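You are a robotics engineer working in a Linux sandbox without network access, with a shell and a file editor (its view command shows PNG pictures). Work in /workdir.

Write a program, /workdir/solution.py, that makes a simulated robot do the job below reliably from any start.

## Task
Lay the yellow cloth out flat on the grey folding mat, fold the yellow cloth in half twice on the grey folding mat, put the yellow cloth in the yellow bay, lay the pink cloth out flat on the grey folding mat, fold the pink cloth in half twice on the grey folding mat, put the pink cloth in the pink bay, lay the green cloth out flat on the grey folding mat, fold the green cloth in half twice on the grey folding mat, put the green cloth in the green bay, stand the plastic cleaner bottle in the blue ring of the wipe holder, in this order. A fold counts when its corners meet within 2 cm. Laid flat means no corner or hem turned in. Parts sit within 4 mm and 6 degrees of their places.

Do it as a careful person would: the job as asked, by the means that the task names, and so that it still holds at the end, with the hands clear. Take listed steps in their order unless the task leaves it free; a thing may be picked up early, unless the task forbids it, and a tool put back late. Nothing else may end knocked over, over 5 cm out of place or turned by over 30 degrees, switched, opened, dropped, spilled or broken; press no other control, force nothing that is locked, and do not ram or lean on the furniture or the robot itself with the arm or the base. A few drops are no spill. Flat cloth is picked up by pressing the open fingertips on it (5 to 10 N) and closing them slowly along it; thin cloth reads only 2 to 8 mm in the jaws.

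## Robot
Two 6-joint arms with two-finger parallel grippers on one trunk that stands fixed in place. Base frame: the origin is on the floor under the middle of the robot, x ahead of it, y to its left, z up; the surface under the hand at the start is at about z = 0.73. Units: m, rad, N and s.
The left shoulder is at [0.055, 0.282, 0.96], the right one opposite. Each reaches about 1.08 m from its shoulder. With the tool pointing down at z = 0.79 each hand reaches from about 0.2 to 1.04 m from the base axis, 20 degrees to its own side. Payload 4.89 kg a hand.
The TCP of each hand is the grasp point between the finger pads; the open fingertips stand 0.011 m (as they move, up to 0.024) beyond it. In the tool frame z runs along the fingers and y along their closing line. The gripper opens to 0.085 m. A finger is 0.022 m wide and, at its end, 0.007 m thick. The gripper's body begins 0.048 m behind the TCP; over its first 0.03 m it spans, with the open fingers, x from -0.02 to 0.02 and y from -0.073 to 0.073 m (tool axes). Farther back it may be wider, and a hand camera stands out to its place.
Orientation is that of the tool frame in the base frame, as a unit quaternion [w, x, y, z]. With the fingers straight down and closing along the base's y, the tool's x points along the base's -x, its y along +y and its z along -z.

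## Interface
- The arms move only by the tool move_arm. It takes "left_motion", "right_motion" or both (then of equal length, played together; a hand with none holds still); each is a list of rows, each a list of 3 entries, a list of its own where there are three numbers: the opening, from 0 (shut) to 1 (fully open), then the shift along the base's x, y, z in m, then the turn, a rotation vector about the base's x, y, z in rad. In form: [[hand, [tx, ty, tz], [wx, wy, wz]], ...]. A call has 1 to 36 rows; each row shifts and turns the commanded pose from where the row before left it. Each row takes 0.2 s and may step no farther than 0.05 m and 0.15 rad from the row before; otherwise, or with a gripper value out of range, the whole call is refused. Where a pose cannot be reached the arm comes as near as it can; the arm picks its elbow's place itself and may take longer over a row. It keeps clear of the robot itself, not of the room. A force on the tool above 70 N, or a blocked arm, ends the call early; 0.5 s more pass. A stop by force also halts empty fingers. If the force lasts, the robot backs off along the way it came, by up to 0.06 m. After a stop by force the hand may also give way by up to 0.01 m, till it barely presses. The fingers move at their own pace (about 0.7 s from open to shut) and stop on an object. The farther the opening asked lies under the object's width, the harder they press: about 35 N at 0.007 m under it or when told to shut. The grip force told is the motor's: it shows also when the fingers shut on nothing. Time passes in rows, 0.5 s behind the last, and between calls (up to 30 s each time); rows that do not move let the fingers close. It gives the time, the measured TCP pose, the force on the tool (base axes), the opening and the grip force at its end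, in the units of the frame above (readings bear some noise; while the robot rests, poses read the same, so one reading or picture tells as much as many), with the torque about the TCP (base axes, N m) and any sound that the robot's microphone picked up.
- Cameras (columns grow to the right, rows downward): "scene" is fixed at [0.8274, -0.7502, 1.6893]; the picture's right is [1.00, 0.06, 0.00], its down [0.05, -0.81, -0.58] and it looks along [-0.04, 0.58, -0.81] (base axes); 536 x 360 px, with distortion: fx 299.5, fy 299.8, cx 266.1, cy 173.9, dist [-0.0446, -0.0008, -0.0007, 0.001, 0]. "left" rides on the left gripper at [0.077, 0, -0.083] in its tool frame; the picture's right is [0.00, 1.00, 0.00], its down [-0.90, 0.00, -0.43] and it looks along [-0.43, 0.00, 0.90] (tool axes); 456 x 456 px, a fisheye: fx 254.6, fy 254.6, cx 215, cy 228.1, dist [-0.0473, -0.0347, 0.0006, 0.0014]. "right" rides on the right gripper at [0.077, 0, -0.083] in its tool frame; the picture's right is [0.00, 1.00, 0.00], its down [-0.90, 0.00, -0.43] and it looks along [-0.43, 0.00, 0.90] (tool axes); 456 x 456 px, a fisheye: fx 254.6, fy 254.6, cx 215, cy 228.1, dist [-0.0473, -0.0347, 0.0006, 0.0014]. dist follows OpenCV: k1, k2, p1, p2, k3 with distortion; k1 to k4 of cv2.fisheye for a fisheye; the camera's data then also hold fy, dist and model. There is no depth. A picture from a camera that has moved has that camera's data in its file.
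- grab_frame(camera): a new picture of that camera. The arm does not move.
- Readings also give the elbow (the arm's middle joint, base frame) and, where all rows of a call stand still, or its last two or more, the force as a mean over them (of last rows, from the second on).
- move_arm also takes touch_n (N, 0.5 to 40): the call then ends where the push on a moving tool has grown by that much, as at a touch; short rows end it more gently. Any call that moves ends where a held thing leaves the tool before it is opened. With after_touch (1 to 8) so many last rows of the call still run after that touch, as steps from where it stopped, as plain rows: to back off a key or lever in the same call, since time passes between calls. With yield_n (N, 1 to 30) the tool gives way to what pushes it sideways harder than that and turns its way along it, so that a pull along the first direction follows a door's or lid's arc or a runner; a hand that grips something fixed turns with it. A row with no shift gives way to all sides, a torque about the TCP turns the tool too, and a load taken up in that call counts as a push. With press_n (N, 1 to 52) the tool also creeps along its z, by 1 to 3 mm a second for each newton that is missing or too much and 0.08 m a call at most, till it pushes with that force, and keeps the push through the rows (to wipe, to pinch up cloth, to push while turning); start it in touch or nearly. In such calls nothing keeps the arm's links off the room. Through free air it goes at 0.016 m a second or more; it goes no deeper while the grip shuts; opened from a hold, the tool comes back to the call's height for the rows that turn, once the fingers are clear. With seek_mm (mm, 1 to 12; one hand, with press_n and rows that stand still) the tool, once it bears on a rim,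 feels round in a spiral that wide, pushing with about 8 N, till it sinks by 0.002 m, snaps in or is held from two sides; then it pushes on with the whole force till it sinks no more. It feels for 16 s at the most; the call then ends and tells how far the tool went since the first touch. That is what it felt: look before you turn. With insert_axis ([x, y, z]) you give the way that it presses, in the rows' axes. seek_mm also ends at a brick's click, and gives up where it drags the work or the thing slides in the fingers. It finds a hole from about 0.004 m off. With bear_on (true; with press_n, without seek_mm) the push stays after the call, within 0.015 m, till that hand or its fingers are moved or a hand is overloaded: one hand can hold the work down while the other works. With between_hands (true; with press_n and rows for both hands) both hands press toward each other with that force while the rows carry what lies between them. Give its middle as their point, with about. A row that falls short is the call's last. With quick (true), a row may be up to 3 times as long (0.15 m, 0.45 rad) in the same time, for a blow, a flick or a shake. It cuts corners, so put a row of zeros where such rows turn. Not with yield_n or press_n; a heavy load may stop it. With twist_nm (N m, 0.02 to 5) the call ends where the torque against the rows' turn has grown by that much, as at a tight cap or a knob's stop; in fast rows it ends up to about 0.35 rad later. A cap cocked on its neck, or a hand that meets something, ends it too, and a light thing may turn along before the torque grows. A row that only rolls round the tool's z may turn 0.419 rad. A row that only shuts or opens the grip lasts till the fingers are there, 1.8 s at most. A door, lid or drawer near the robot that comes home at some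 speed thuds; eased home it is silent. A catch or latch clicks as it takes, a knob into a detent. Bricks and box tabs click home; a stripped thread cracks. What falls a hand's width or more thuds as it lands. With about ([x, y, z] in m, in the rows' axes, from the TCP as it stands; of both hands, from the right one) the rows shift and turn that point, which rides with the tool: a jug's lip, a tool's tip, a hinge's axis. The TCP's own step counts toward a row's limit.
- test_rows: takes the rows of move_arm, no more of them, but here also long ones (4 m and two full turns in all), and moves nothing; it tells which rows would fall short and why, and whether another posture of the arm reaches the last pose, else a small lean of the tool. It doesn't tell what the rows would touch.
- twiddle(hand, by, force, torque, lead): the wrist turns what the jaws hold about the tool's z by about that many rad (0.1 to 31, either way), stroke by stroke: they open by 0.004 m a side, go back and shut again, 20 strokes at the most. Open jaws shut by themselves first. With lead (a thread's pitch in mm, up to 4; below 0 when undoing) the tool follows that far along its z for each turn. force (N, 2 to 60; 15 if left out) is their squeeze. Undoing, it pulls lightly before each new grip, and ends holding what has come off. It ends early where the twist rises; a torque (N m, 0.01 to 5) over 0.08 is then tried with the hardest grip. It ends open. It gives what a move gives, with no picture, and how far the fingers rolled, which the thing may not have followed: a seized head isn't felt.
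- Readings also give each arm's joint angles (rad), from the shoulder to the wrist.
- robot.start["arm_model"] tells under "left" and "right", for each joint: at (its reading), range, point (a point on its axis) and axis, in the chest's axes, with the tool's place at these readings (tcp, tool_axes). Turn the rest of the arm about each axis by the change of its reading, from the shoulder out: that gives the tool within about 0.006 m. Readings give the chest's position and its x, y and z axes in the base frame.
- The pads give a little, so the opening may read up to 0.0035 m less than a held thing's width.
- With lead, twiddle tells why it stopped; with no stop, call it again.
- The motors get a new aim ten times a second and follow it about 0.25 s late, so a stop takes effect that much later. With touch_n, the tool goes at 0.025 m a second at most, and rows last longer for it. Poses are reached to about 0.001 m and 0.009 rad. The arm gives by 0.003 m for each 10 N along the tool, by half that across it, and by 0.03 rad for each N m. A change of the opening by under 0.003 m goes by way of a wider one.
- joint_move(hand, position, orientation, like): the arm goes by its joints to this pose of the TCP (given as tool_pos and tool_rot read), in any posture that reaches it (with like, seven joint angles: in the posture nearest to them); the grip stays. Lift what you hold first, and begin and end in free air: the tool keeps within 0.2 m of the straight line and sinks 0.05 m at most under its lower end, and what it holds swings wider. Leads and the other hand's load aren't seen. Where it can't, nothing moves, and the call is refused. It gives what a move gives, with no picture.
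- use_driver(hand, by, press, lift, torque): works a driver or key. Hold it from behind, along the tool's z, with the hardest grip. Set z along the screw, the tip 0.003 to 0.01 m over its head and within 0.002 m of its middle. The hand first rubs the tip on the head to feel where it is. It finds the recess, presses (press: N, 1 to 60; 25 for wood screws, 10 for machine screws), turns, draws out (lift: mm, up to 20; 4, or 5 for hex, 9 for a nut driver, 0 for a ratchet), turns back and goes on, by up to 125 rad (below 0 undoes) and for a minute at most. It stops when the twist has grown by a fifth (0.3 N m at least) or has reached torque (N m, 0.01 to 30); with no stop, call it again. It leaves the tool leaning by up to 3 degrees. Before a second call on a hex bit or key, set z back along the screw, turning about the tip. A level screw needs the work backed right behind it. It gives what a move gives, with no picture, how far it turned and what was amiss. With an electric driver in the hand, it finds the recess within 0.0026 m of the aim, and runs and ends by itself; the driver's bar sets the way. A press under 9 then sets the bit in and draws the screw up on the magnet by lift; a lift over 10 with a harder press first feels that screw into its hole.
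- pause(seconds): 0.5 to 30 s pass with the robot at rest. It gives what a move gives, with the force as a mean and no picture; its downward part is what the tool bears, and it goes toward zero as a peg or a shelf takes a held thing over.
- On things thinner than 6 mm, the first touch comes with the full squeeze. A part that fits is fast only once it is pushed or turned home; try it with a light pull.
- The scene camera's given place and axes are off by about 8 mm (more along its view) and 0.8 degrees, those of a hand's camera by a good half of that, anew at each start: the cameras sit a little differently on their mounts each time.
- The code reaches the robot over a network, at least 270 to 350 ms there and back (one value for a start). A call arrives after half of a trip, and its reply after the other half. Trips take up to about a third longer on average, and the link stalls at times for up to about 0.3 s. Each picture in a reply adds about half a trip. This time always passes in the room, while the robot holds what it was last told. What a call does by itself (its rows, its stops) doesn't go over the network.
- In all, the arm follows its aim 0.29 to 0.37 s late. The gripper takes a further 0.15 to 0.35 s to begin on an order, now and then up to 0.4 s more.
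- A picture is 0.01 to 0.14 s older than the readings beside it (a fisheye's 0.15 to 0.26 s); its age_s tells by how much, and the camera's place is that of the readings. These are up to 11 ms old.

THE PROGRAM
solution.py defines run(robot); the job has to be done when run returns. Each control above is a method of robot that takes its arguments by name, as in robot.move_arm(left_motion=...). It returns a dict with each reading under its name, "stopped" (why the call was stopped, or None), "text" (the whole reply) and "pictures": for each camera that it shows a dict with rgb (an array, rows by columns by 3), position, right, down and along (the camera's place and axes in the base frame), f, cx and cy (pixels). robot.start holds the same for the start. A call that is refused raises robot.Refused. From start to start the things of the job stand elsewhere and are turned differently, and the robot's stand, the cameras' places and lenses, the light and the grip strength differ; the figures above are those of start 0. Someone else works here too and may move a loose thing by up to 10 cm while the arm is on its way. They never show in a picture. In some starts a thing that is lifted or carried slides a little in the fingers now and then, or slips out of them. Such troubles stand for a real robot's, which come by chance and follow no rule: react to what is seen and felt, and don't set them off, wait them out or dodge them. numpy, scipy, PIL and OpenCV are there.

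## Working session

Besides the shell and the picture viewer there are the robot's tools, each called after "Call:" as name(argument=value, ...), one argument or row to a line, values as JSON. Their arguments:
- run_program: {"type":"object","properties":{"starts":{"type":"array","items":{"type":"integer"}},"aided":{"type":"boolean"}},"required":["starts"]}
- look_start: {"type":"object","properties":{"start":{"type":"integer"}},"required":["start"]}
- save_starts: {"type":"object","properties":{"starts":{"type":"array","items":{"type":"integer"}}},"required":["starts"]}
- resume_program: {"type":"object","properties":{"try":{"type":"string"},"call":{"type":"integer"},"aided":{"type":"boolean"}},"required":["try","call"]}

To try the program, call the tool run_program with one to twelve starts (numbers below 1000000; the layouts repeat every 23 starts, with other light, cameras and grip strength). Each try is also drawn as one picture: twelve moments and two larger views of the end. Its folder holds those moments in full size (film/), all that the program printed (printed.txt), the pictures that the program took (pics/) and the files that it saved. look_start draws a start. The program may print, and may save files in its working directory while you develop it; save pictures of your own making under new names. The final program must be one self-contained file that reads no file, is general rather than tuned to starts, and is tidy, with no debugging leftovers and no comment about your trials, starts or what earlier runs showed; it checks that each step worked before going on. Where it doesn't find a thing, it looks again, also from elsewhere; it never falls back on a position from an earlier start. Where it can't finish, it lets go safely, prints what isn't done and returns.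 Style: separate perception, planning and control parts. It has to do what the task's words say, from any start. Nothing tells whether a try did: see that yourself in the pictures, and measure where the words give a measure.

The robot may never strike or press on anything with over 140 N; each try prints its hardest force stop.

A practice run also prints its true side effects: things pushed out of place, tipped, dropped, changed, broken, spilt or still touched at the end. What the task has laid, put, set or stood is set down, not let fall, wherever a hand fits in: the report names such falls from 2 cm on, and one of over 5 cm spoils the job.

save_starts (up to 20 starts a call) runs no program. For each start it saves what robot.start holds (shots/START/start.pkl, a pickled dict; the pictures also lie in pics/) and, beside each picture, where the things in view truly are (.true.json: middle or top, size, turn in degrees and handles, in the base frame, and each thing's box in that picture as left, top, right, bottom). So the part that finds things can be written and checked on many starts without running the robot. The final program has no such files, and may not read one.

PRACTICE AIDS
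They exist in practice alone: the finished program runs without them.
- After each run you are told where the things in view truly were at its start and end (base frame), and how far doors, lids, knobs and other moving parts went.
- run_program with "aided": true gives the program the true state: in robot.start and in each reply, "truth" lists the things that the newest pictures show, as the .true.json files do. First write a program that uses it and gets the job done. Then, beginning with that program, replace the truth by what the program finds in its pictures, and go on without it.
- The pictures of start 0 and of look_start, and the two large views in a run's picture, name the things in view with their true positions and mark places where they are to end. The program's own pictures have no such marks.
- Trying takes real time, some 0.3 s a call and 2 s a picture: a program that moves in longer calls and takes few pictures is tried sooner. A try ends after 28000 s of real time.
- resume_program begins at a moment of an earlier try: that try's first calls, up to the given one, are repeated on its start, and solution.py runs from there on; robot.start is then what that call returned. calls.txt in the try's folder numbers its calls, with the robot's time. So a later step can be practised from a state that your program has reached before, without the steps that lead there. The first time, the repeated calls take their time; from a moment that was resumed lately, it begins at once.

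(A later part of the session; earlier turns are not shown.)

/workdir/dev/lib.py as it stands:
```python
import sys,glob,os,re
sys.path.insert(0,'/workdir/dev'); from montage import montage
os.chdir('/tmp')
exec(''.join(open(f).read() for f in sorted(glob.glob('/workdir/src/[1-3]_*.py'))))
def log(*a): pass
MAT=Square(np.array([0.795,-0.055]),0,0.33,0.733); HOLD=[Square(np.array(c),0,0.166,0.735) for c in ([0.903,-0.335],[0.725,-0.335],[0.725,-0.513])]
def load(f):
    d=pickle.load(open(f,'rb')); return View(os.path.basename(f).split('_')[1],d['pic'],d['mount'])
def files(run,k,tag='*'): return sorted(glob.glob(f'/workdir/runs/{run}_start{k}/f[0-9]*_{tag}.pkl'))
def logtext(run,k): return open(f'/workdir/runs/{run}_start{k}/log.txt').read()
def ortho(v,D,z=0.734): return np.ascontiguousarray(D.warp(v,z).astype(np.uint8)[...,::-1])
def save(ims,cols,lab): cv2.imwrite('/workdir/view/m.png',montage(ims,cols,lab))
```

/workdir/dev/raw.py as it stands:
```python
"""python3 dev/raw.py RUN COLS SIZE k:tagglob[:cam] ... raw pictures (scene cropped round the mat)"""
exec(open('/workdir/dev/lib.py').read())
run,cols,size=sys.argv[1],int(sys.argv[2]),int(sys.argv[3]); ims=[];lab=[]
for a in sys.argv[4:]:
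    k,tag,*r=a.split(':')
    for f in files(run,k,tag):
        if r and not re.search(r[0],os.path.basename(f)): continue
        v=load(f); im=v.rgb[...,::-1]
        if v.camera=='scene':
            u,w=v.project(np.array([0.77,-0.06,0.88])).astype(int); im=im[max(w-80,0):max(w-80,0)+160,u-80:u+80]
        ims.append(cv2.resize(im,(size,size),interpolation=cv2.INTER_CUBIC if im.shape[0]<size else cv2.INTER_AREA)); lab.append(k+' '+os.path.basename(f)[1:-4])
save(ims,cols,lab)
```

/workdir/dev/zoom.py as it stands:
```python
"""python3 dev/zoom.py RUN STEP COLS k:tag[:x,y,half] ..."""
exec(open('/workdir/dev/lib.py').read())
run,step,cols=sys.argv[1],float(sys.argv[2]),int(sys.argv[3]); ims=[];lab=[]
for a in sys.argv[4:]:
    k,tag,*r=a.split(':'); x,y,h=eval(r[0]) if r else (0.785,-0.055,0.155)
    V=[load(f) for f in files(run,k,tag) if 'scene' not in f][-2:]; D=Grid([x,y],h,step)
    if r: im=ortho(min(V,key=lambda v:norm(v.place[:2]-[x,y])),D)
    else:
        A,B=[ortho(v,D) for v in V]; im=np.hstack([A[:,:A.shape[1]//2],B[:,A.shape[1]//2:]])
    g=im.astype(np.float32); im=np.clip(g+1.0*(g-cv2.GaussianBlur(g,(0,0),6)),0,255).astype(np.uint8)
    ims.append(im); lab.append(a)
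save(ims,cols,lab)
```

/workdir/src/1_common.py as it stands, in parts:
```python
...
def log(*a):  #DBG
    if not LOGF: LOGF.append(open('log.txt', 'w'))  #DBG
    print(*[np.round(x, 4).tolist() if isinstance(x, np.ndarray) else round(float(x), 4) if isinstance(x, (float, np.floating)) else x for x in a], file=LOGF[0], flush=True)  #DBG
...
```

View /workdir/view/m.png

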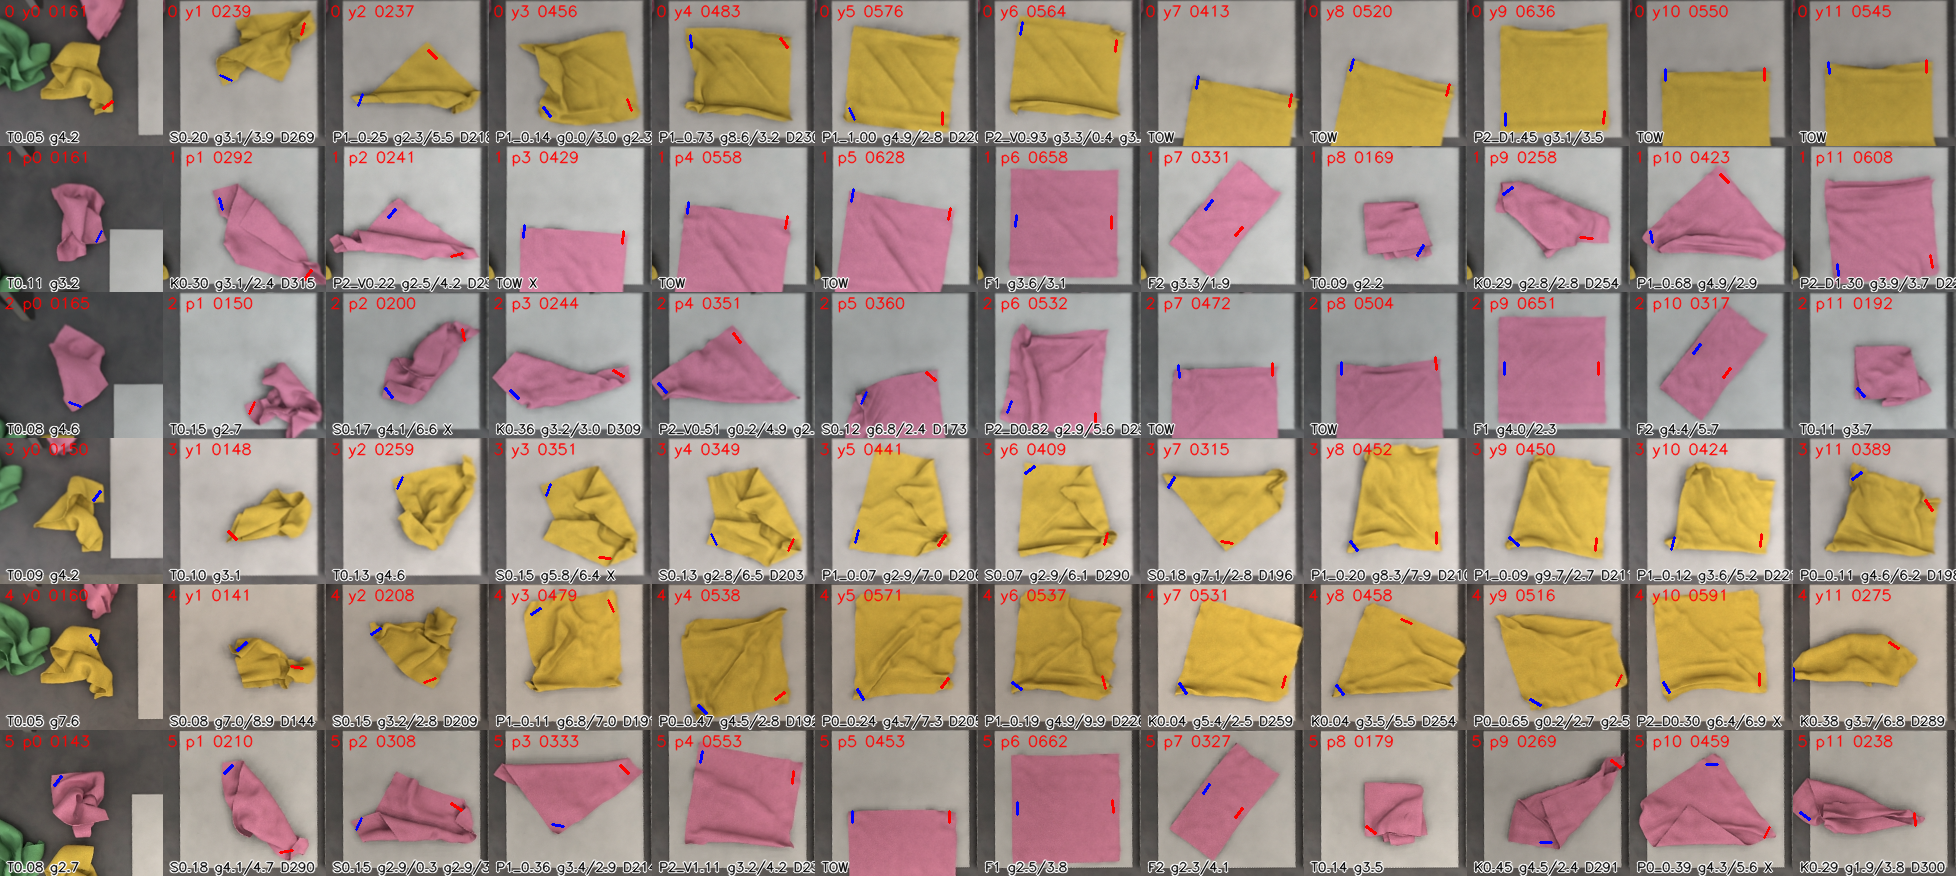

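```bash
cd /workdir; python3 dev/seq.py 011 0.0024 12 6 7 8 9 10 11; for k in 0 1 2 3 4 5 6 7 8 9 10 11; do grep -a -B8 -A9 "chosen TOW" runs/011_start$k/log.txt | grep -a "MODE\|press_n\|^     left\|^     right" | awk -v k=$k '/MODE/{m=$0; sub(/.*towgap/,"",m)} /press_n/{p=1; next} p>0{print k, m, $0; p++; if(p==3)p=0}' | cut -c1-220; done
```

```text
0 ': 0.003, 'towforce': 4.0, 'over': 0.01, 'peek': False}      left [0.9023, 0.0663, 0.7571] err [-0.4, 0.3, -2.9] yaw 1.58 lean 0.00 F [-3.2, -1.6, 4.6] gap 0.0025 1.0
0 ': 0.003, 'towforce': 4.0, 'over': 0.01, 'peek': False}      right [0.9033, -0.175, 0.7573] err [-0.5, -1.0, -2.7] yaw 1.58 lean 0.00 F [-3.9, -1.1, 5.2] gap 0.0028 0.7
0 ': 0.012, 'towforce': 8.0, 'over': 0.01, 'peek': False}      left [0.8965, 0.0643, 0.7586] err [-1.7, -1.7, -1.3] yaw 1.58 lean 0.00 F [-5.7, -2.7, 8.9] gap 0.0127 2.2
0 ': 0.012, 'towforce': 8.0, 'over': 0.01, 'peek': False}      right [0.8979, -0.1747, 0.7586] err [-1.4, -0.7, -1.3] yaw 1.58 lean 0.00 F [-4.8, -1.0, 7.6] gap 0.0123 2.6
0 ': 0.003, 'towforce': 4.0, 'over': 0.02, 'peek': False}      left [0.9025, 0.0672, 0.757] err [-0.2, 0.7, -3.0] yaw 1.58 lean 0.00 F [-3.0, -1.8, 2.5] gap 0.0022 0.1
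0 ': 0.003, 'towforce': 4.0, 'over': 0.02, 'peek': False}      right [0.9031, -0.1739, 0.7571] err [-0.7, 0.6, -2.9] yaw 1.58 lean 0.00 F [-4.8, 0.6, 6.5] gap 0.0032 0.0
0 ': 0.012, 'towforce': 4.0, 'over': 0.01, 'peek': False}      left [0.8978, 0.0663, 0.7586] err [-0.4, 0.3, -1.3] yaw 1.58 lean 0.00 F [-2.8, -0.3, 5.0] gap 0.0122 2.0
0 ': 0.012, 'towforce': 4.0, 'over': 0.01, 'peek': False}      right [0.8985, -0.1744, 0.7575] err [-0.8, -0.4, -2.4] yaw 1.58 lean 0.00 F [-1.5, -1.6, 1.6] gap 0.0122 0.2
1 ': 0.003, 'towforce': 8.0, 'over': 0.01, 'peek': False}      left [0.8078, 0.0647, 0.7586] err [-94.5, 1.4, -1.4] yaw 1.56 lean 0.00 F [0.7, 0.1, 1.9] gap 0.0029 0.0
1 ': 0.003, 'towforce': 8.0, 'over': 0.01, 'peek': False}      right [0.8003, -0.174, 0.7572] err [-100.4, 2.7, -2.8] yaw 1.56 lean 0.00 F [-2.0, -1.6, 5.1] gap 0.003 0.2
1 ': 0.003, 'towforce': 4.0, 'over': 0.02, 'peek': False}      left [0.9008, 0.0635, 0.7569] err [-1.5, -0.0, -3.1] yaw 1.56 lean 0.00 F [-4.5, 0.4, 5.1] gap 0.0033 0.3
1 ': 0.003, 'towforce': 4.0, 'over': 0.02, 'peek': False}      right [0.8999, -0.1763, 0.7572] err [-0.8, 0.6, -2.8] yaw 1.56 lean 0.00 F [-4.1, 0.6, 4.9] gap 0.002 0.1
1 ': 0.012, 'towforce': 8.0, 'over': 0.02, 'peek': False}      left [0.8967, 0.0632, 0.7586] err [-1.1, -0.3, -1.3] yaw 1.56 lean 0.00 F [-6.3, -0.6, 9.4] gap 0.0125 1.6
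1 ': 0.012, 'towforce': 8.0, 'over': 0.02, 'peek': False}      right [0.8946, -0.1759, 0.7586] err [-1.6, 0.9, -1.3] yaw 1.56 lean 0.00 F [-5.8, 1.1, 8.6] gap 0.0129 1.5
2 ': 0.003, 'towforce': 4.0, 'over': 0.02, 'peek': False}      left [0.9016, 0.0673, 0.757] err [-0.5, 0.6, -3.0] yaw 1.57 lean 0.00 F [-1.1, 0.2, 3.5] gap 0.0039 0.1
2 ': 0.003, 'towforce': 4.0, 'over': 0.02, 'peek': False}      right [0.9013, -0.1742, 0.7571] err [-1.2, -0.9, -2.9] yaw 1.57 lean 0.00 F [-4.1, 0.6, 5.5] gap 0.003 0.3
2 ': 0.012, 'towforce': 8.0, 'over': 0.01, 'peek': False}      left [0.8956, 0.0651, 0.7586] err [-2.0, -1.6, -1.3] yaw 1.57 lean 0.00 F [-5.5, -1.7, 8.2] gap 0.0128 3.0
2 ': 0.012, 'towforce': 8.0, 'over': 0.01, 'peek': False}      right [0.8965, -0.1728, 0.7586] err [-1.5, 0.5, -1.3] yaw 1.57 lean 0.00 F [-5.0, 0.9, 6.4] gap 0.0123 2.2
5 ': 0.012, 'towforce': 8.0, 'over': 0.02, 'peek': False}      left [0.8955, 0.0653, 0.7587] err [-2.7, -0.9, -1.2] yaw 1.58 lean 0.00 F [-5.6, -0.7, 9.4] gap 0.0132 3.5
5 ': 0.012, 'towforce': 8.0, 'over': 0.02, 'peek': False}      right [0.8983, -0.1737, 0.7586] err [-1.0, 0.1, -1.3] yaw 1.58 lean 0.00 F [-5.1, 0.0, 7.0] gap 0.0123 2.7
6 ': 0.003, 'towforce': 8.0, 'over': 0.01, 'peek': False}      left [0.9015, 0.0641, 0.7583] err [-1.6, -1.7, -1.7] yaw 1.57 lean 0.00 F [-6.7, -1.5, 9.7] gap 0.0039 2.5
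6 ': 0.003, 'towforce': 8.0, 'over': 0.01, 'peek': False}      right [0.9025, -0.1729, 0.7584] err [-1.4, 1.3, -1.6] yaw 1.57 lean 0.00 F [-6.6, 1.8, 9.6] gap 0.0038 2.5
7 ': 0.003, 'towforce': 4.0, 'over': 0.01, 'peek': False}      left [0.9017, 0.0636, 0.7572] err [0.0, -0.4, -2.8] yaw 1.56 lean 0.00 F [-2.7, -0.5, 3.7] gap 0.0034 0.0
7 ': 0.003, 'towforce': 4.0, 'over': 0.01, 'peek': False}      right [0.8998, -0.1769, 0.757] err [-0.4, -0.9, -3.0] yaw 1.56 lean 0.00 F [-1.6, -0.8, 2.9] gap 0.0032 0.0
7 ': 0.012, 'towforce': 4.0, 'over': 0.02, 'peek': False}      left [0.8971, 0.0633, 0.7587] err [-0.1, -0.7, -1.2] yaw 1.56 lean 0.00 F [-2.3, -0.5, 4.1] gap 0.0117 0.8
7 ': 0.012, 'towforce': 4.0, 'over': 0.02, 'peek': False}      right [0.8966, -0.1755, 0.7568] err [0.9, 0.5, -3.1] yaw 1.56 lean 0.00 F [0.4, -1.2, 1.7] gap 0.0274 0.0
7 ': 0.003, 'towforce': 4.0, 'over': 0.02, 'peek': False}      left [0.9006, 0.0642, 0.7571] err [-1.1, 0.2, -2.9] yaw 1.56 lean 0.00 F [-4.8, 0.2, 6.9] gap 0.0034 0.6
7 ': 0.003, 'towforce': 4.0, 'over': 0.02, 'peek': False}      right [0.8997, -0.1753, 0.757] err [-0.5, 0.7, -3.0] yaw 1.56 lean 0.00 F [-3.0, -0.1, 2.2] gap 0.0025 0.0
7 ': 0.003, 'towforce': 8.0, 'over': 0.01, 'peek': False}      left [0.9006, 0.0629, 0.7584] err [-1.1, -1.1, -1.6] yaw 1.56 lean 0.00 F [-6.1, -1.5, 7.9] gap 0.0024 1.1
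7 ': 0.003, 'towforce': 8.0, 'over': 0.01, 'peek': False}      right [0.8982, -0.1757, 0.7586] err [-2.0, 0.3, -1.4] yaw 1.56 lean 0.00 F [-5.1, 1.1, 8.6] gap 0.0028 2.3
8 ': 0.003, 'towforce': 8.0, 'over': 0.01, 'peek': False}      left [0.9012, 0.0645, 0.757] err [-2.1, -0.7, -3.0] yaw 1.58 lean 0.00 F [-6.7, -1.0, 8.9] gap 0.0033 1.6
8 ': 0.003, 'towforce': 8.0, 'over': 0.01, 'peek': False}      right [0.9021, -0.1748, 0.7572] err [-2.4, 0.0, -2.8] yaw 1.58 lean 0.00 F [-7.6, -0.4, 9.5] gap 0.0036 2.0
8 ': 0.012, 'towforce': 4.0, 'over': 0.01, 'peek': False}      left [0.8978, 0.0646, 0.7586] err [-1.0, -0.8, -1.3] yaw 1.58 lean 0.00 F [-2.8, -1.4, 4.1] gap 0.0123 1.2
8 ': 0.012, 'towforce': 4.0, 'over': 0.01, 'peek': False}      right [0.8994, -0.1751, 0.7571] err [-0.6, -0.1, -2.8] yaw 1.58 lean 0.00 F [-2.6, 0.8, 4.7] gap 0.0122 0.0
8 ': 0.003, 'towforce': 8.0, 'over': 0.02, 'peek': False}      left [0.9006, 0.0653, 0.7584] err [-2.7, -0.2, -1.6] yaw 1.58 lean 0.00 F [-6.8, 0.3, 9.8] gap 0.003 2.9
8 ': 0.003, 'towforce': 8.0, 'over': 0.02, 'peek': False}      right [0.9035, -0.1747, 0.7584] err [-1.0, 0.4, -1.6] yaw 1.58 lean 0.00 F [-6.0, 1.4, 8.3] gap 0.0037 2.6
9 ': 0.003, 'towforce': 8.0, 'over': 0.02, 'peek': False}      left [0.9011, 0.0632, 0.7585] err [-1.8, -1.2, -1.5] yaw 1.57 lean 0.00 F [-6.1, -1.3, 8.7] gap 0.0028 1.2
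9 ': 0.003, 'towforce': 8.0, 'over': 0.02, 'peek': False}      right [0.9026, -0.1752, 0.7583] err [-1.1, 0.4, -1.7] yaw 1.57 lean 0.00 F [-4.7, -1.1, 9.0] gap 0.0034 2.5
10 ': 0.003, 'towforce': 4.0, 'over': 0.02, 'peek': False}      left [0.9018, 0.0615, 0.7569] err [-1.0, -1.2, -3.1] yaw 1.56 lean 0.00 F [-2.8, 0.6, 3.0] gap 0.0036 0.3
10 ': 0.003, 'towforce': 4.0, 'over': 0.02, 'peek': False}      right [0.9012, -0.1768, 0.7571] err [-0.2, 0.5, -2.9] yaw 1.56 lean 0.00 F [-3.3, -1.1, 4.1] gap 0.0026 0.0
10 ': 0.003, 'towforce': 4.0, 'over': 0.02, 'peek': False}      left [0.903, 0.0626, 0.7571] err [0.2, -0.1, -2.9] yaw 1.56 lean 0.00 F [-2.2, 0.5, 4.8] gap 0.0029 0.0
10 ': 0.003, 'towforce': 4.0, 'over': 0.02, 'peek': False}      right [0.9001, -0.1776, 0.7572] err [-1.3, -0.3, -2.8] yaw 1.56 lean 0.00 F [-3.7, -0.7, 4.0] gap 0.0029 1.0
10 ': 0.012, 'towforce': 4.0, 'over': 0.02, 'peek': False}      left [0.8982, 0.0624, 0.7573] err [-0.1, -0.3, -2.6] yaw 1.56 lean 0.00 F [0.7, 0.7, 1.0] gap 0.0124 0.2
10 ': 0.012, 'towforce': 4.0, 'over': 0.02, 'peek': False}      right [0.8966, -0.1773, 0.7573] err [-0.3, -0.0, -2.6] yaw 1.56 lean 0.00 F [-1.1, 0.0, 0.6] gap 0.0122 0.0
10 ': 0.012, 'towforce': 8.0, 'over': 0.02, 'peek': False}      left [0.8966, 0.0614, 0.7586] err [-1.7, -1.3, -1.3] yaw 1.56 lean 0.00 F [-5.7, -1.4, 9.1] gap 0.0123 3.2
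10 ': 0.012, 'towforce': 8.0, 'over': 0.02, 'peek': False}      right [0.8957, -0.1762, 0.7587] err [-1.2, 1.1, -1.2] yaw 1.56 lean 0.00 F [-4.5, -0.3, 7.0] gap 0.012 1.9
11 ': 0.003, 'towforce': 4.0, 'over': 0.02, 'peek': False}      left [0.901, 0.0648, 0.7571] err [-1.0, 0.2, -2.9] yaw 1.57 lean 0.00 F [-4.3, 0.4, 5.6] gap 0.0021 0.1
11 ': 0.003, 'towforce': 4.0, 'over': 0.02, 'peek': False}      right [0.8999, -0.1759, 0.7573] err [-1.5, -0.5, -2.7] yaw 1.57 lean 0.00 F [-3.8, 1.2, 4.4] gap 0.0031 0.5
11 ': 0.012, 'towforce': 4.0, 'over': 0.02, 'peek': False}      left [0.8971, 0.0649, 0.7571] err [-0.4, 0.2, -2.8] yaw 1.57 lean 0.00 F [-2.3, -0.1, 2.4] gap 0.012 0.0
11 ': 0.012, 'towforce': 4.0, 'over': 0.02, 'peek': False}      right [0.8964, -0.1746, 0.7572] err [-0.5, 0.7, -2.7] yaw 1.57 lean 0.00 F [-3.4, 0.7, 3.7] gap 0.0127 0.6
11 ': 0.003, 'towforce': 8.0, 'over': 0.01, 'peek': False}      left [0.9002, 0.0648, 0.7572] err [-1.8, 0.2, -2.8] yaw 1.57 lean 0.00 F [-6.8, 1.4, 7.6] gap 0.0027 1.7
11 ': 0.003, 'towforce': 8.0, 'over': 0.01, 'peek': False}      right [0.8995, -0.1751, 0.7571] err [-1.9, 0.3, -2.9] yaw 1.57 lean 0.00 F [-6.8, 2.8, 7.2] gap 0.0034 1.7
11 ': 0.012, 'towforce': 8.0, 'over': 0.02, 'peek': False}      left [0.8953, 0.064, 0.7584] err [-2.2, -0.7, -1.5] yaw 1.57 lean 0.00 F [-6.1, 0.8, 9.4] gap 0.0134 3.1
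11 ': 0.012, 'towforce': 8.0, 'over': 0.02, 'peek': False}      right [0.8946, -0.1742, 0.7583] err [-2.3, 1.1, -1.6] yaw 1.57 lean 0.00 F [-5.7, 2.3, 8.6] gap 0.0129 3.0
```

View /workdir/view/m.png

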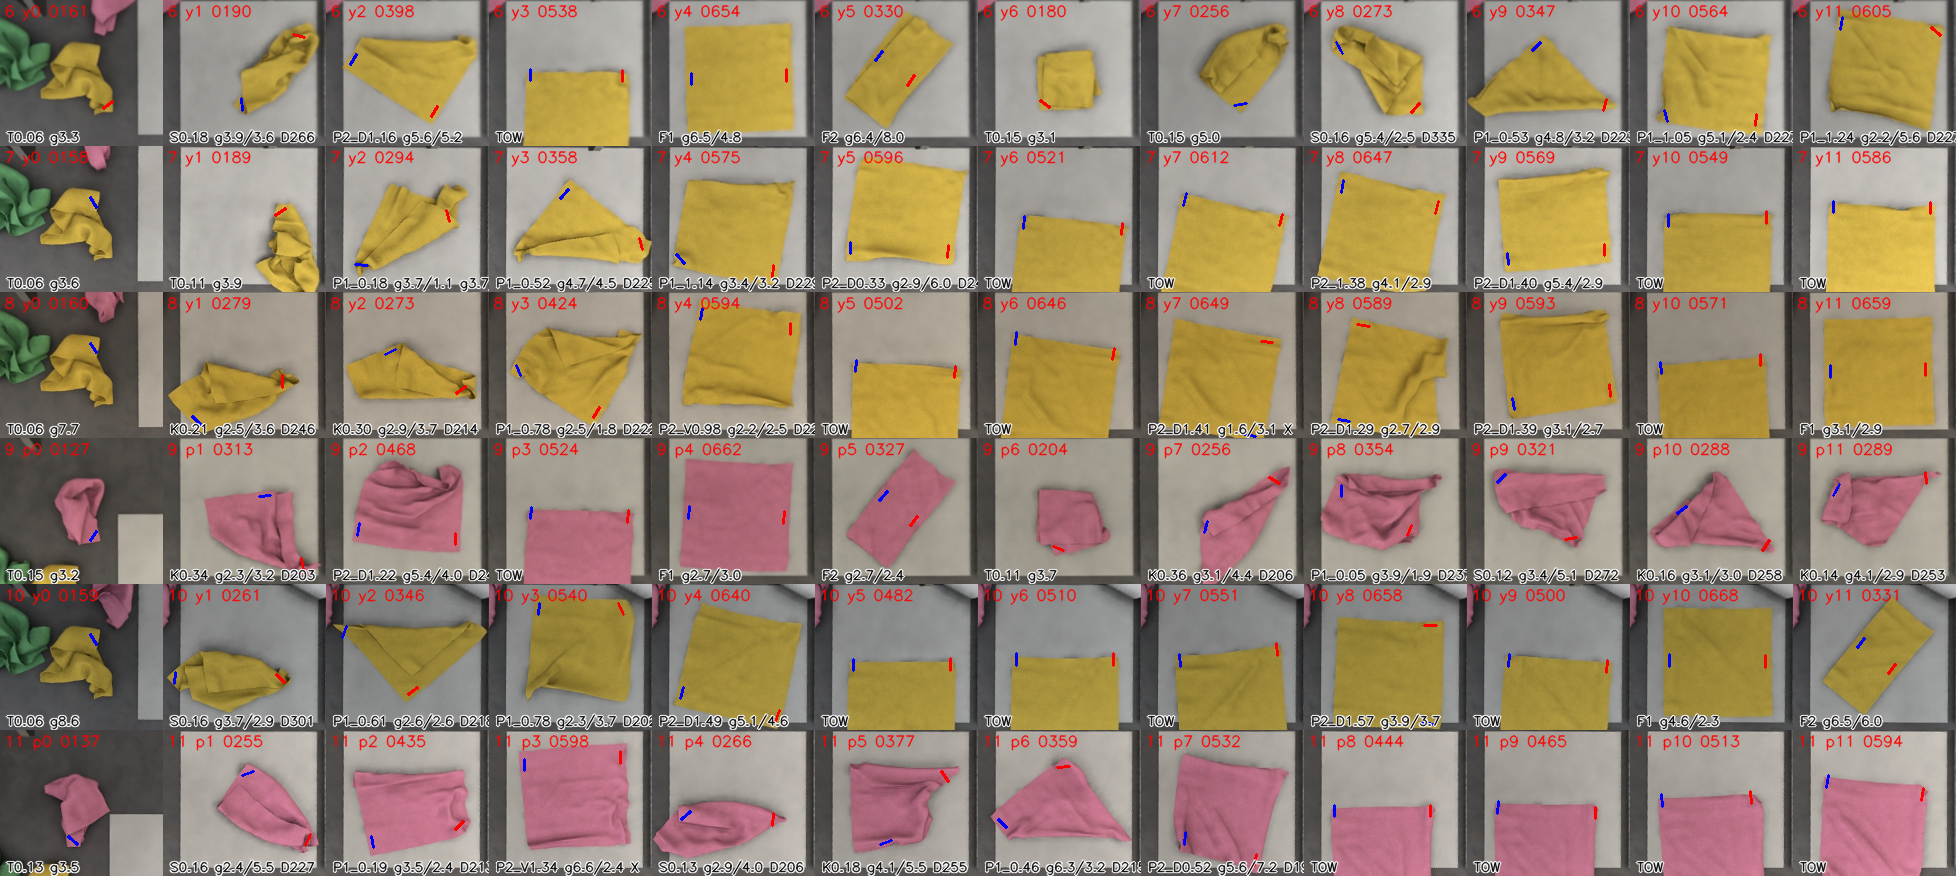

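```bash
cd /workdir; for k in 1 2 3 4 5 8 10 11; do echo "== $k"; grep -a -B6 "SETBACK.*\(left the tool\|limit\)" runs/011_start$k/log.txt | grep -av "^look\|MODE" | sed 's/the commanded pose is now.*//' | cut -c1-165; done; grep -a "FOLDS None" -B1 -h runs/011_start*/log.txt | grep -a "SEE.*area 0.0[12][6-9]\|SEE.*area 0.020" | cut -c1-200 | head -0; for k in 1 2 5 6 9 10; do grep -a -A60 "chosen F[12]" runs/011_start$k/log.txt | grep -a "^SEE" | cut -c1-210; done | sort -u
```

```text
== 1
t 169.3 real 557 rows 16 {} []
     left [0.7551, 0.0662, 0.7621] err [-1.3, -0.4, 2.1] yaw 1.51 lean 0.00 F [0.7, -0.7, 0.6] gap 0.0029 0.0
     right [0.7434, -0.1723, 0.7597] err [1.5, -2.5, -0.3] yaw 1.51 lean 0.00 F [1.0, 0.7, 0.4] gap 0.0042 0.1
t 172.3 real 575 rows 19 {'press_n': 8.0} ['stops so far: 1, the hardest at 70 N', 'stopped in row 11 (right hand): the force on the tool passed its limit at 70 N (t
     left [0.8078, 0.0647, 0.7586] err [-94.5, 1.4, -1.4] yaw 1.56 lean 0.00 F [0.7, 0.1, 1.9] gap 0.0029 0.0
     right [0.8003, -0.174, 0.7572] err [-100.4, 2.7, -2.8] yaw 1.56 lean 0.00 F [-2.0, -1.6, 5.1] gap 0.003 0.2
SETBACK stopped in row 11 (right hand): the force on the tool passed its limit at 70 N (the readings are from after the stop); 
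== 2
t 130.0 real 461 rows 13 {} []
     left [0.9686, 0.0647, 0.9953] err [1.1, 2.0, -3.5] yaw -1.55 lean 0.45 F [0.2, -1.1, -0.5] gap 0.0006 27.6
     right [0.9707, -0.1683, 0.9963] err [-0.2, -0.8, -3.2] yaw 1.07 lean 0.30 F [-0.5, -0.1, -0.3] gap 0.0042 27.6
t 132.8 real 479 rows 2 {'touch_n': 2.0} ['stopped in row 2 (left hand): the held thing left the tool; 
     left [0.9695, 0.1097, 0.9971] err [2.1, -13.7, -1.8] yaw -1.55 lean 0.45 F [1.0, 0.2, 0.3] gap 0.0 22.9
     right [0.9706, -0.2123, 0.9966] err [-0.4, 15.9, -2.8] yaw 1.07 lean 0.30 F [-0.1, 0.0, 0.2] gap 0.0025 27.6
SETBACK stopped in row 2 (left hand): the held thing left the tool; 
== 3
     left [0.8368, 0.0081, 0.7586] err [0.5, -0.2, 0.3] yaw -1.98 lean 0.00 F [-3.0, 1.1, 9.4] gap 0.0058 3.2
     right [0.6746, -0.1289, 0.7595] err [0.4, -2.1, 1.2] yaw -0.07 lean 0.00 F [0.5, -5.3, 7.8] gap 0.0064 2.1
PINCH {'left': 0.0058, 'right': 0.0064}
t 160.6 real 593 rows 16 {} ['stopped in row 3 (right hand): the held thing left the tool; 
     left [0.835, 0.0086, 0.7901] err [-133.7, -44.9, -210.0] yaw -1.08 lean 0.45 F [0.7, -0.3, -1.4] gap 0.0001 17.6
     right [0.6735, -0.1278, 0.792] err [-298.4, 33.3, -207.9] yaw 0.83 lean 0.33 F [-0.4, 0.5, -0.5] gap 0.0 13.6
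SETBACK stopped in row 3 (right hand): the held thing left the tool; 
== 4
     left [0.7124, 0.064, 0.7587] err [0.2, -0.1, 0.4] yaw -1.08 lean 0.00 F [-2.2, 0.7, 8.2] gap 0.0064 3.1
     right [0.7326, -0.1602, 0.7588] err [0.3, -0.0, 0.5] yaw 1.52 lean 0.00 F [0.5, -0.3, 8.7] gap 0.0069 1.9
PINCH {'left': 0.0064, 'right': 0.0069}
t 367.0 real 1567 rows 7 {} ['stopped in row 4 (right hand): the held thing left the tool; 
     left [0.7142, 0.0649, 0.8451] err [-127.9, 6.0, -141.9] yaw -1.57 lean 0.00 F [-0.1, 0.5, 1.0] gap 0.0023 21.0
     right [0.7323, -0.1619, 0.8438] err [-110.8, 4.4, -143.2] yaw 1.58 lean 0.00 F [-1.2, -0.6, 1.2] gap 0.0 11.5
SETBACK stopped in row 4 (right hand): the held thing left the tool; 
== 5
     left [0.8766, -0.0469, 0.7595] err [0.7, -0.7, 0.1] yaw -0.01 lean 0.12 F [0.5, -2.0, 7.1] gap 0.0043 5.0
     right [0.7139, -0.1767, 0.7585] err [-0.9, 1.1, 0.2] yaw 1.09 lean 0.00 F [-1.5, 2.5, 8.3] gap 0.0056 3.8
PINCH {'left': 0.0043, 'right': 0.0056}
t 354.2 real 1436 rows 14 {} ['stopped in row 4 (left hand): the held thing left the tool; 
     left [0.8763, -0.0433, 0.8147] err [288.1, -93.1, -182.3] yaw 0.79 lean 0.00 F [-0.7, 1.3, -0.4] gap 0.0 21.2
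     right [0.716, -0.1792, 0.812] err [126.8, -18.9, -185.0] yaw 2.36 lean 0.00 F [-1.0, -0.2, -0.8] gap 0.003 27.2
SETBACK stopped in row 4 (left hand): the held thing left the tool; 
== 8
     left [0.616, -0.1117, 0.7558] err [-0.6, -0.4, -2.5] yaw -0.19 lean 0.00 F [-2.4, 2.5, 10.1] gap 0.0016 0.3
     right [0.8405, -0.1507, 0.7585] err [-0.0, 0.3, 0.2] yaw -0.12 lean 0.00 F [-2.7, -0.5, 9.7] gap 0.0031 7.2
PINCH {'left': 0.0016, 'right': 0.0031}
t 228.4 real 916 rows 14 {} ['stopped in row 3 (left hand): the held thing left the tool; 
     left [0.6196, -0.1106, 0.7867] err [-211.8, -169.1, -200.3] yaw -1.57 lean 0.00 F [3.0, 0.9, 0.1] gap 0.0 28.5
     right [0.8419, -0.1546, 0.7838] err [9.4, 14.3, -203.2] yaw -1.57 lean 0.00 F [2.3, -2.8, -3.4] gap 0.0031 6.4
SETBACK stopped in row 3 (left hand): the held thing left the tool; 
== 10
t 45.5 real 114 rows 8 {} []
     right [1.0307, -0.0211, 0.8083] err [0.3, -0.1, 0.3] yaw 0.29 lean 0.75 F [-0.1, 0.5, -0.8] gap 0.0854 0.1
t 47.8 real 118 rows 3 {} []
     right [1.0313, -0.0205, 0.8083] err [0.9, 0.5, 0.3] yaw 0.29 lean 0.75 F [-0.8, -0.3, 0.6] gap 0.0496 27.6
t 51.5 real 125 rows 26 {} ['stopped in row 14 (right hand): the held thing left the tool; 
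     right [0.9729, -0.2419, 0.862] err [70.9, 274.2, -1.6] yaw -0.24 lean 0.75 F [-0.5, -0.1, 0.3] gap 0.0 20.5
SETBACK stopped in row 14 (right hand): the held thing left the tool; 
== 11
     left [0.8782, 0.0656, 0.759] err [1.7, -0.3, 0.7] yaw -1.50 lean 0.00 F [1.5, -0.6, 7.4] gap 0.0066 3.8
     right [0.895, -0.1637, 0.7586] err [-0.2, 0.7, 0.3] yaw 1.56 lean 0.00 F [-2.5, -0.5, 8.8] gap 0.0024 23.7
PINCH {'left': 0.0066, 'right': 0.0024}
t 163.8 real 594 rows 6 {} ['stopped in row 6 (left hand): the held thing left the tool; 
     left [0.8721, 0.0658, 0.8856] err [42.5, 5.5, -101.4] yaw -1.57 lean 0.00 F [3.3, 1.2, -4.9] gap 0.0001 17.3
     right [0.8874, -0.1675, 0.8858] err [58.4, 3.2, -101.2] yaw 1.57 lean 0.00 F [2.9, -0.4, -5.7] gap 0.0024 24.1
SETBACK stopped in row 6 (left hand): the held thing left the tool; 
SEE p10 area 0.0317 centre [0.7941, -0.0458] sides [0.2555, 0.1226, 0.2559, 0.126] gaps [0.0032, 0.0011, 0.0032, 0.0032] stray 0.0024 skew 0.0238 yaw -0.6516
SEE p11 area 0.0192 centre [0.7668, -0.071] sides [0.1787, 0.146, 0.1196, 0.1246] gaps [0.0022, 0.0195, 0.0039, 0.0027] stray 0.016 skew 0.4277 yaw -0.0292
SEE p5 area 0.0327 centre [0.7913, -0.0509] sides [0.2565, 0.1261, 0.261, 0.1277] gaps [0.0013, 0.0019, 0.0027, 0.0044] stray 0.0031 skew 0.0248 yaw -0.6698
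SEE p6 area 0.0204 centre [0.7621, -0.0644] sides [0.1283, 0.1214, 0.1715, 0.1778] gaps [0.0057, 0.0027, 0.0025, 0.0419] stray 0.0298 skew 0.3854 yaw 0.3499
SEE p7 area 0.0256 centre [0.778, -0.1071] sides [0.4188, 0.0171, 0.2599, 0.2153] gaps [0.0474, 0.0453, 0.0282, 0.0083] stray 0.0176 skew 0.9918 yaw -0.5709
SEE p7 area 0.0327 centre [0.7901, -0.0455] sides [0.2573, 0.1268, 0.2596, 0.1278] gaps [0.0012, 0.0029, 0.0038, 0.0041] stray 0.0028 skew 0.0326 yaw -0.6586
SEE p7 area 0.0331 centre [0.7868, -0.0488] sides [0.2575, 0.1279, 0.2623, 0.1276] gaps [0.0015, 0.003, 0.0055, 0.002] stray 0.0043 skew 0.0307 yaw -0.6963
SEE p8 area 0.0169 centre [0.7604, -0.0614] sides [0.138, 0.1375, 0.1229, 0.1263] gaps [0.0051, 0.0044, 0.0055, 0.0033] stray 0.0083 skew 0.2184 yaw -0.0255
SEE p8 area 0.0179 centre [0.7651, -0.0621] sides [0.1519, 0.1523, 0.1199, 0.1271] gaps [0.0002, 0.0289, 0.0035, 0.0021] stray 0.02 skew 0.3597 yaw -0.1665
SEE p9 area 0.0258 centre [0.7956, -0.0419] sides [0.2408, 0.3635, 0.0589, 0.1649] gaps [0.0044, 0.0848, 0.0154, 0.0008] stray 0.0232 skew 0.8523 yaw 0.1581
SEE p9 area 0.0269 centre [0.7732, -0.0851] sides [0.2502, 0.07, 0.303, 0.1695] gaps [0.0527, 0.0021, 0.0044, 0.034] stray 0.0316 skew 0.9301 yaw -0.7548
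SEE y11 area 0.0331 centre [0.7885, -0.0498] sides [0.2577, 0.1281, 0.2616, 0.1272] gaps [0.0017, 0.0014, 0.0028, 0.0033] stray 0.0021 skew 0.0212 yaw -0.6949
SEE y5 area 0.0330 centre [0.7963, -0.0422] sides [0.2543, 0.1353, 0.2602, 0.1209] gaps [0.001, 0.0006, 0.0079, 0.006] stray 0.0084 skew 0.0554 yaw -0.683
SEE y6 area 0.0180 centre [0.7675, -0.0615] sides [0.1525, 0.1423, 0.1245, 0.1343] gaps [0.0051, 0.0272, 0.0084, 0.0071] stray 0.0215 skew 0.1826 yaw 0.0566
SEE y7 area 0.0256 centre [0.8141, -0.0955] sides [0.2562, 0.1528, 0.1483, 0.1482] gaps [0.0077, 0.0448, 0.0112, 0.0088] stray 0.0205 skew 0.7018 yaw -0.5831
```

```bash
cd /workdir; python3 dev/zoom.py 011 0.0006 5 1:p7:0.783,-0.055,0.12 2:p10:0.783,-0.055,0.12 5:p7:0.783,-0.055,0.12 6:y5:0.783,-0.055,0.12 9:p5:0.783,-0.055,0.12 1:p8:0.76,-0.055,0.12 2:p11:0.76,-0.055,0.12 5:p8:0.76,-0.055,0.12 6:y6:0.76,-0.055,0.12 9:p6:0.76,-0.055,0.12
```

```text
(no output)
```

View /workdir/view/m.png

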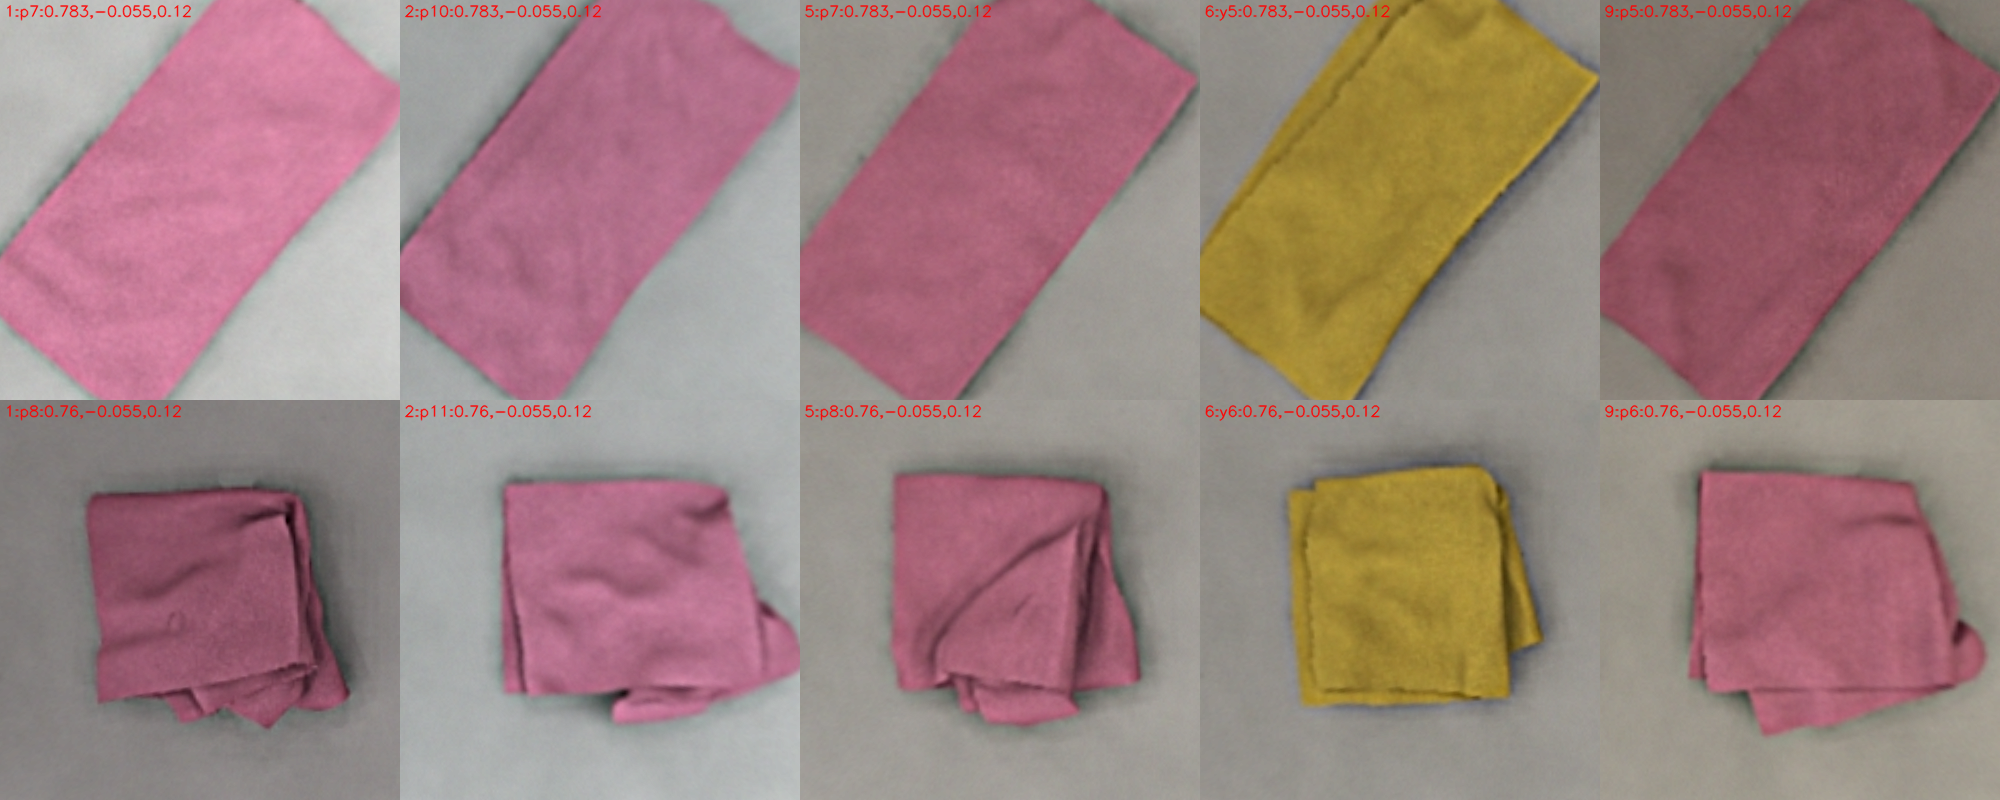

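```bash
cd /workdir; python3 dev/raw.py 011 6 330 6:py5 1:pp7 5:pp7 9:pp5
```

```text
(no output)
```

View /workdir/view/m.png

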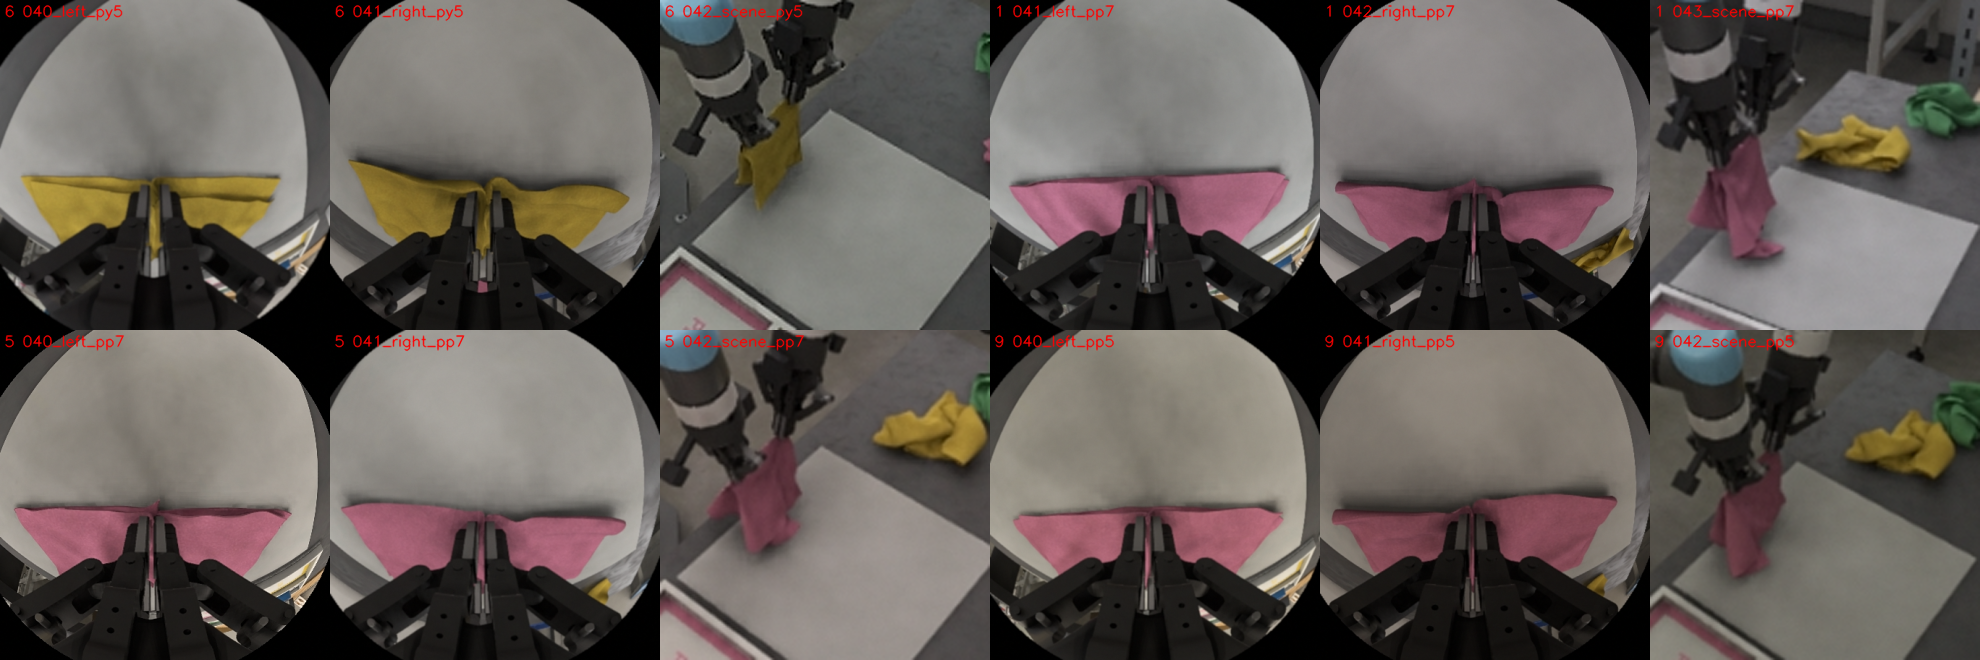

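```bash
cd /workdir
python3 - <<'E'
import re,glob
rows=[]
for k in range(12):
    L=open(f'/workdir/runs/011_start{k}/log.txt').read().splitlines()
    for i,l in enumerate(L):
        if l.startswith('PINCH'):
            j=i-1; P={}
            while L[j].startswith('    '): a=L[j].split(); P[a[0]]=(float(a[-2]),float(a[-1])); j-=1
            t1=float(L[j].split()[1]); t0=[float(x.split()[1]) for x in L[:j] if x.startswith('t ')][-1]
            n=[m for m in range(i+1,min(i+8,len(L))) if L[m].startswith('t ')][0]; Q={}
            for x in L[n+1:n+3]:
                if x.startswith('    '): a=x.split(); Q[a[0]]=(float(a[-2]),float(a[-1]))
            for h in P:
                if h in Q and P[h][0]>0.0013: rows.append((round(t1-t0,1),*P[h],*Q[h],'left the tool' in L[n]))
import numpy as np
R=np.array(rows,float)
for lo,hi in ((0,4),(4,8),(8,15),(15,40)):
    s=R[(R[:,2]>=lo)&(R[:,2]<hi)]
    print(lo,hi,len(s),'dur',np.percentile(s[:,0],[10,50,90]),'gap0',np.percentile(s[:,1]*1000,[10,50,90]).round(1),'gap1',np.percentile(s[:,3]*1000,[10,50,90]).round(1),'lost',(s[:,3]<0.001).sum())
print(np.sort(R[:,3]*1000).round(1).tolist())
E
python3 dev/raw.py 011 6 300 0:bottle:0[01][0-5] 2:bottle:01[23] 3:bottle:01[23] 10:bottle:01[6-9]
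```

```text
0 4 23 dur [6.5 6.6 6.7] gap0 [2.9 4.9 6.5] gap1 [0.  2.2 2.7] lost 5
4 8 76 dur [6.5 6.6 6.6] gap0 [2.7 3.7 5.6] gap1 [2.  2.6 3.1] lost 2
8 15 43 dur [6.5 6.6 6.6] gap0 [2.8 3.2 6.6] gap1 [2.2 2.8 3.6] lost 0
15 40 64 dur [2.4 3.7 6.6] gap0 [2.2 3.1 8. ] gap1 [1.9 2.6 4.4] lost 0
[0.0, 0.0, 0.0, 0.0, 0.1, 0.1, 0.6, 1.6, 1.7, 1.7, 1.7, 1.7, 1.7, 1.8, 1.8, 1.8, 1.9, 1.9, 1.9, 1.9, 1.9, 1.9, 1.9, 2.0, 2.0, 2.0, 2.0, 2.0, 2.0, 2.0, 2.1, 2.1, 2.1, 2.1, 2.1, 2.2, 2.2, 2.2, 2.2, 2.2, 2.2, 2.2, 2.2, 2.2, 2.2, 2.2, 2.3, 2.3, 2.3, 2.3, 2.3, 2.3, 2.3, 2.3, 2.3, 2.3, 2.3, 2.3, 2.3, 2.3, 2.3, 2.4, 2.4, 2.4, 2.4, 2.4, 2.4, 2.4, 2.4, 2.4, 2.4, 2.4, 2.4, 2.4, 2.4, 2.4, 2.4, 2.4, 2.4, 2.5, 2.5, 2.5, 2.5, 2.5, 2.5, 2.5, 2.5, 2.5, 2.5, 2.5, 2.5, 2.5, 2.5, 2.5, 2.5, 2.5, 2.5, 2.6, 2.6, 2.6, 2.6, 2.6, 2.6, 2.6, 2.6, 2.6, 2.6, 2.6, 2.6, 2.6, 2.6, 2.7, 2.7, 2.7, 2.7, 2.7, 2.7, 2.7, 2.7, 2.7, 2.7, 2.7, 2.7, 2.7, 2.7, 2.7, 2.7, 2.7, 2.8, 2.8, 2.8, 2.8, 2.8, 2.8, 2.8, 2.8, 2.8, 2.9, 2.9, 2.9, 2.9, 2.9, 2.9, 2.9, 2.9, 2.9, 2.9, 2.9, 2.9, 2.9, 2.9, 3.0, 3.0, 3.0, 3.0, 3.0, 3.0, 3.0, 3.0, 3.1, 3.1, 3.1, 3.1, 3.1, 3.1, 3.1, 3.1, 3.1, 3.2, 3.2, 3.2, 3.2, 3.2, 3.3, 3.3, 3.3, 3.3, 3.3, 3.3, 3.4, 3.4, 3.4, 3.5, 3.5, 3.6, 3.6, 3.6, 3.6, 3.7, 3.7, 3.7, 3.8, 4.0, 4.2, 4.3, 4.4, 4.4, 4.4, 4.5, 4.5, 4.9, 6.5, 7.0, 8.2, 8.3, 9.7]
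```

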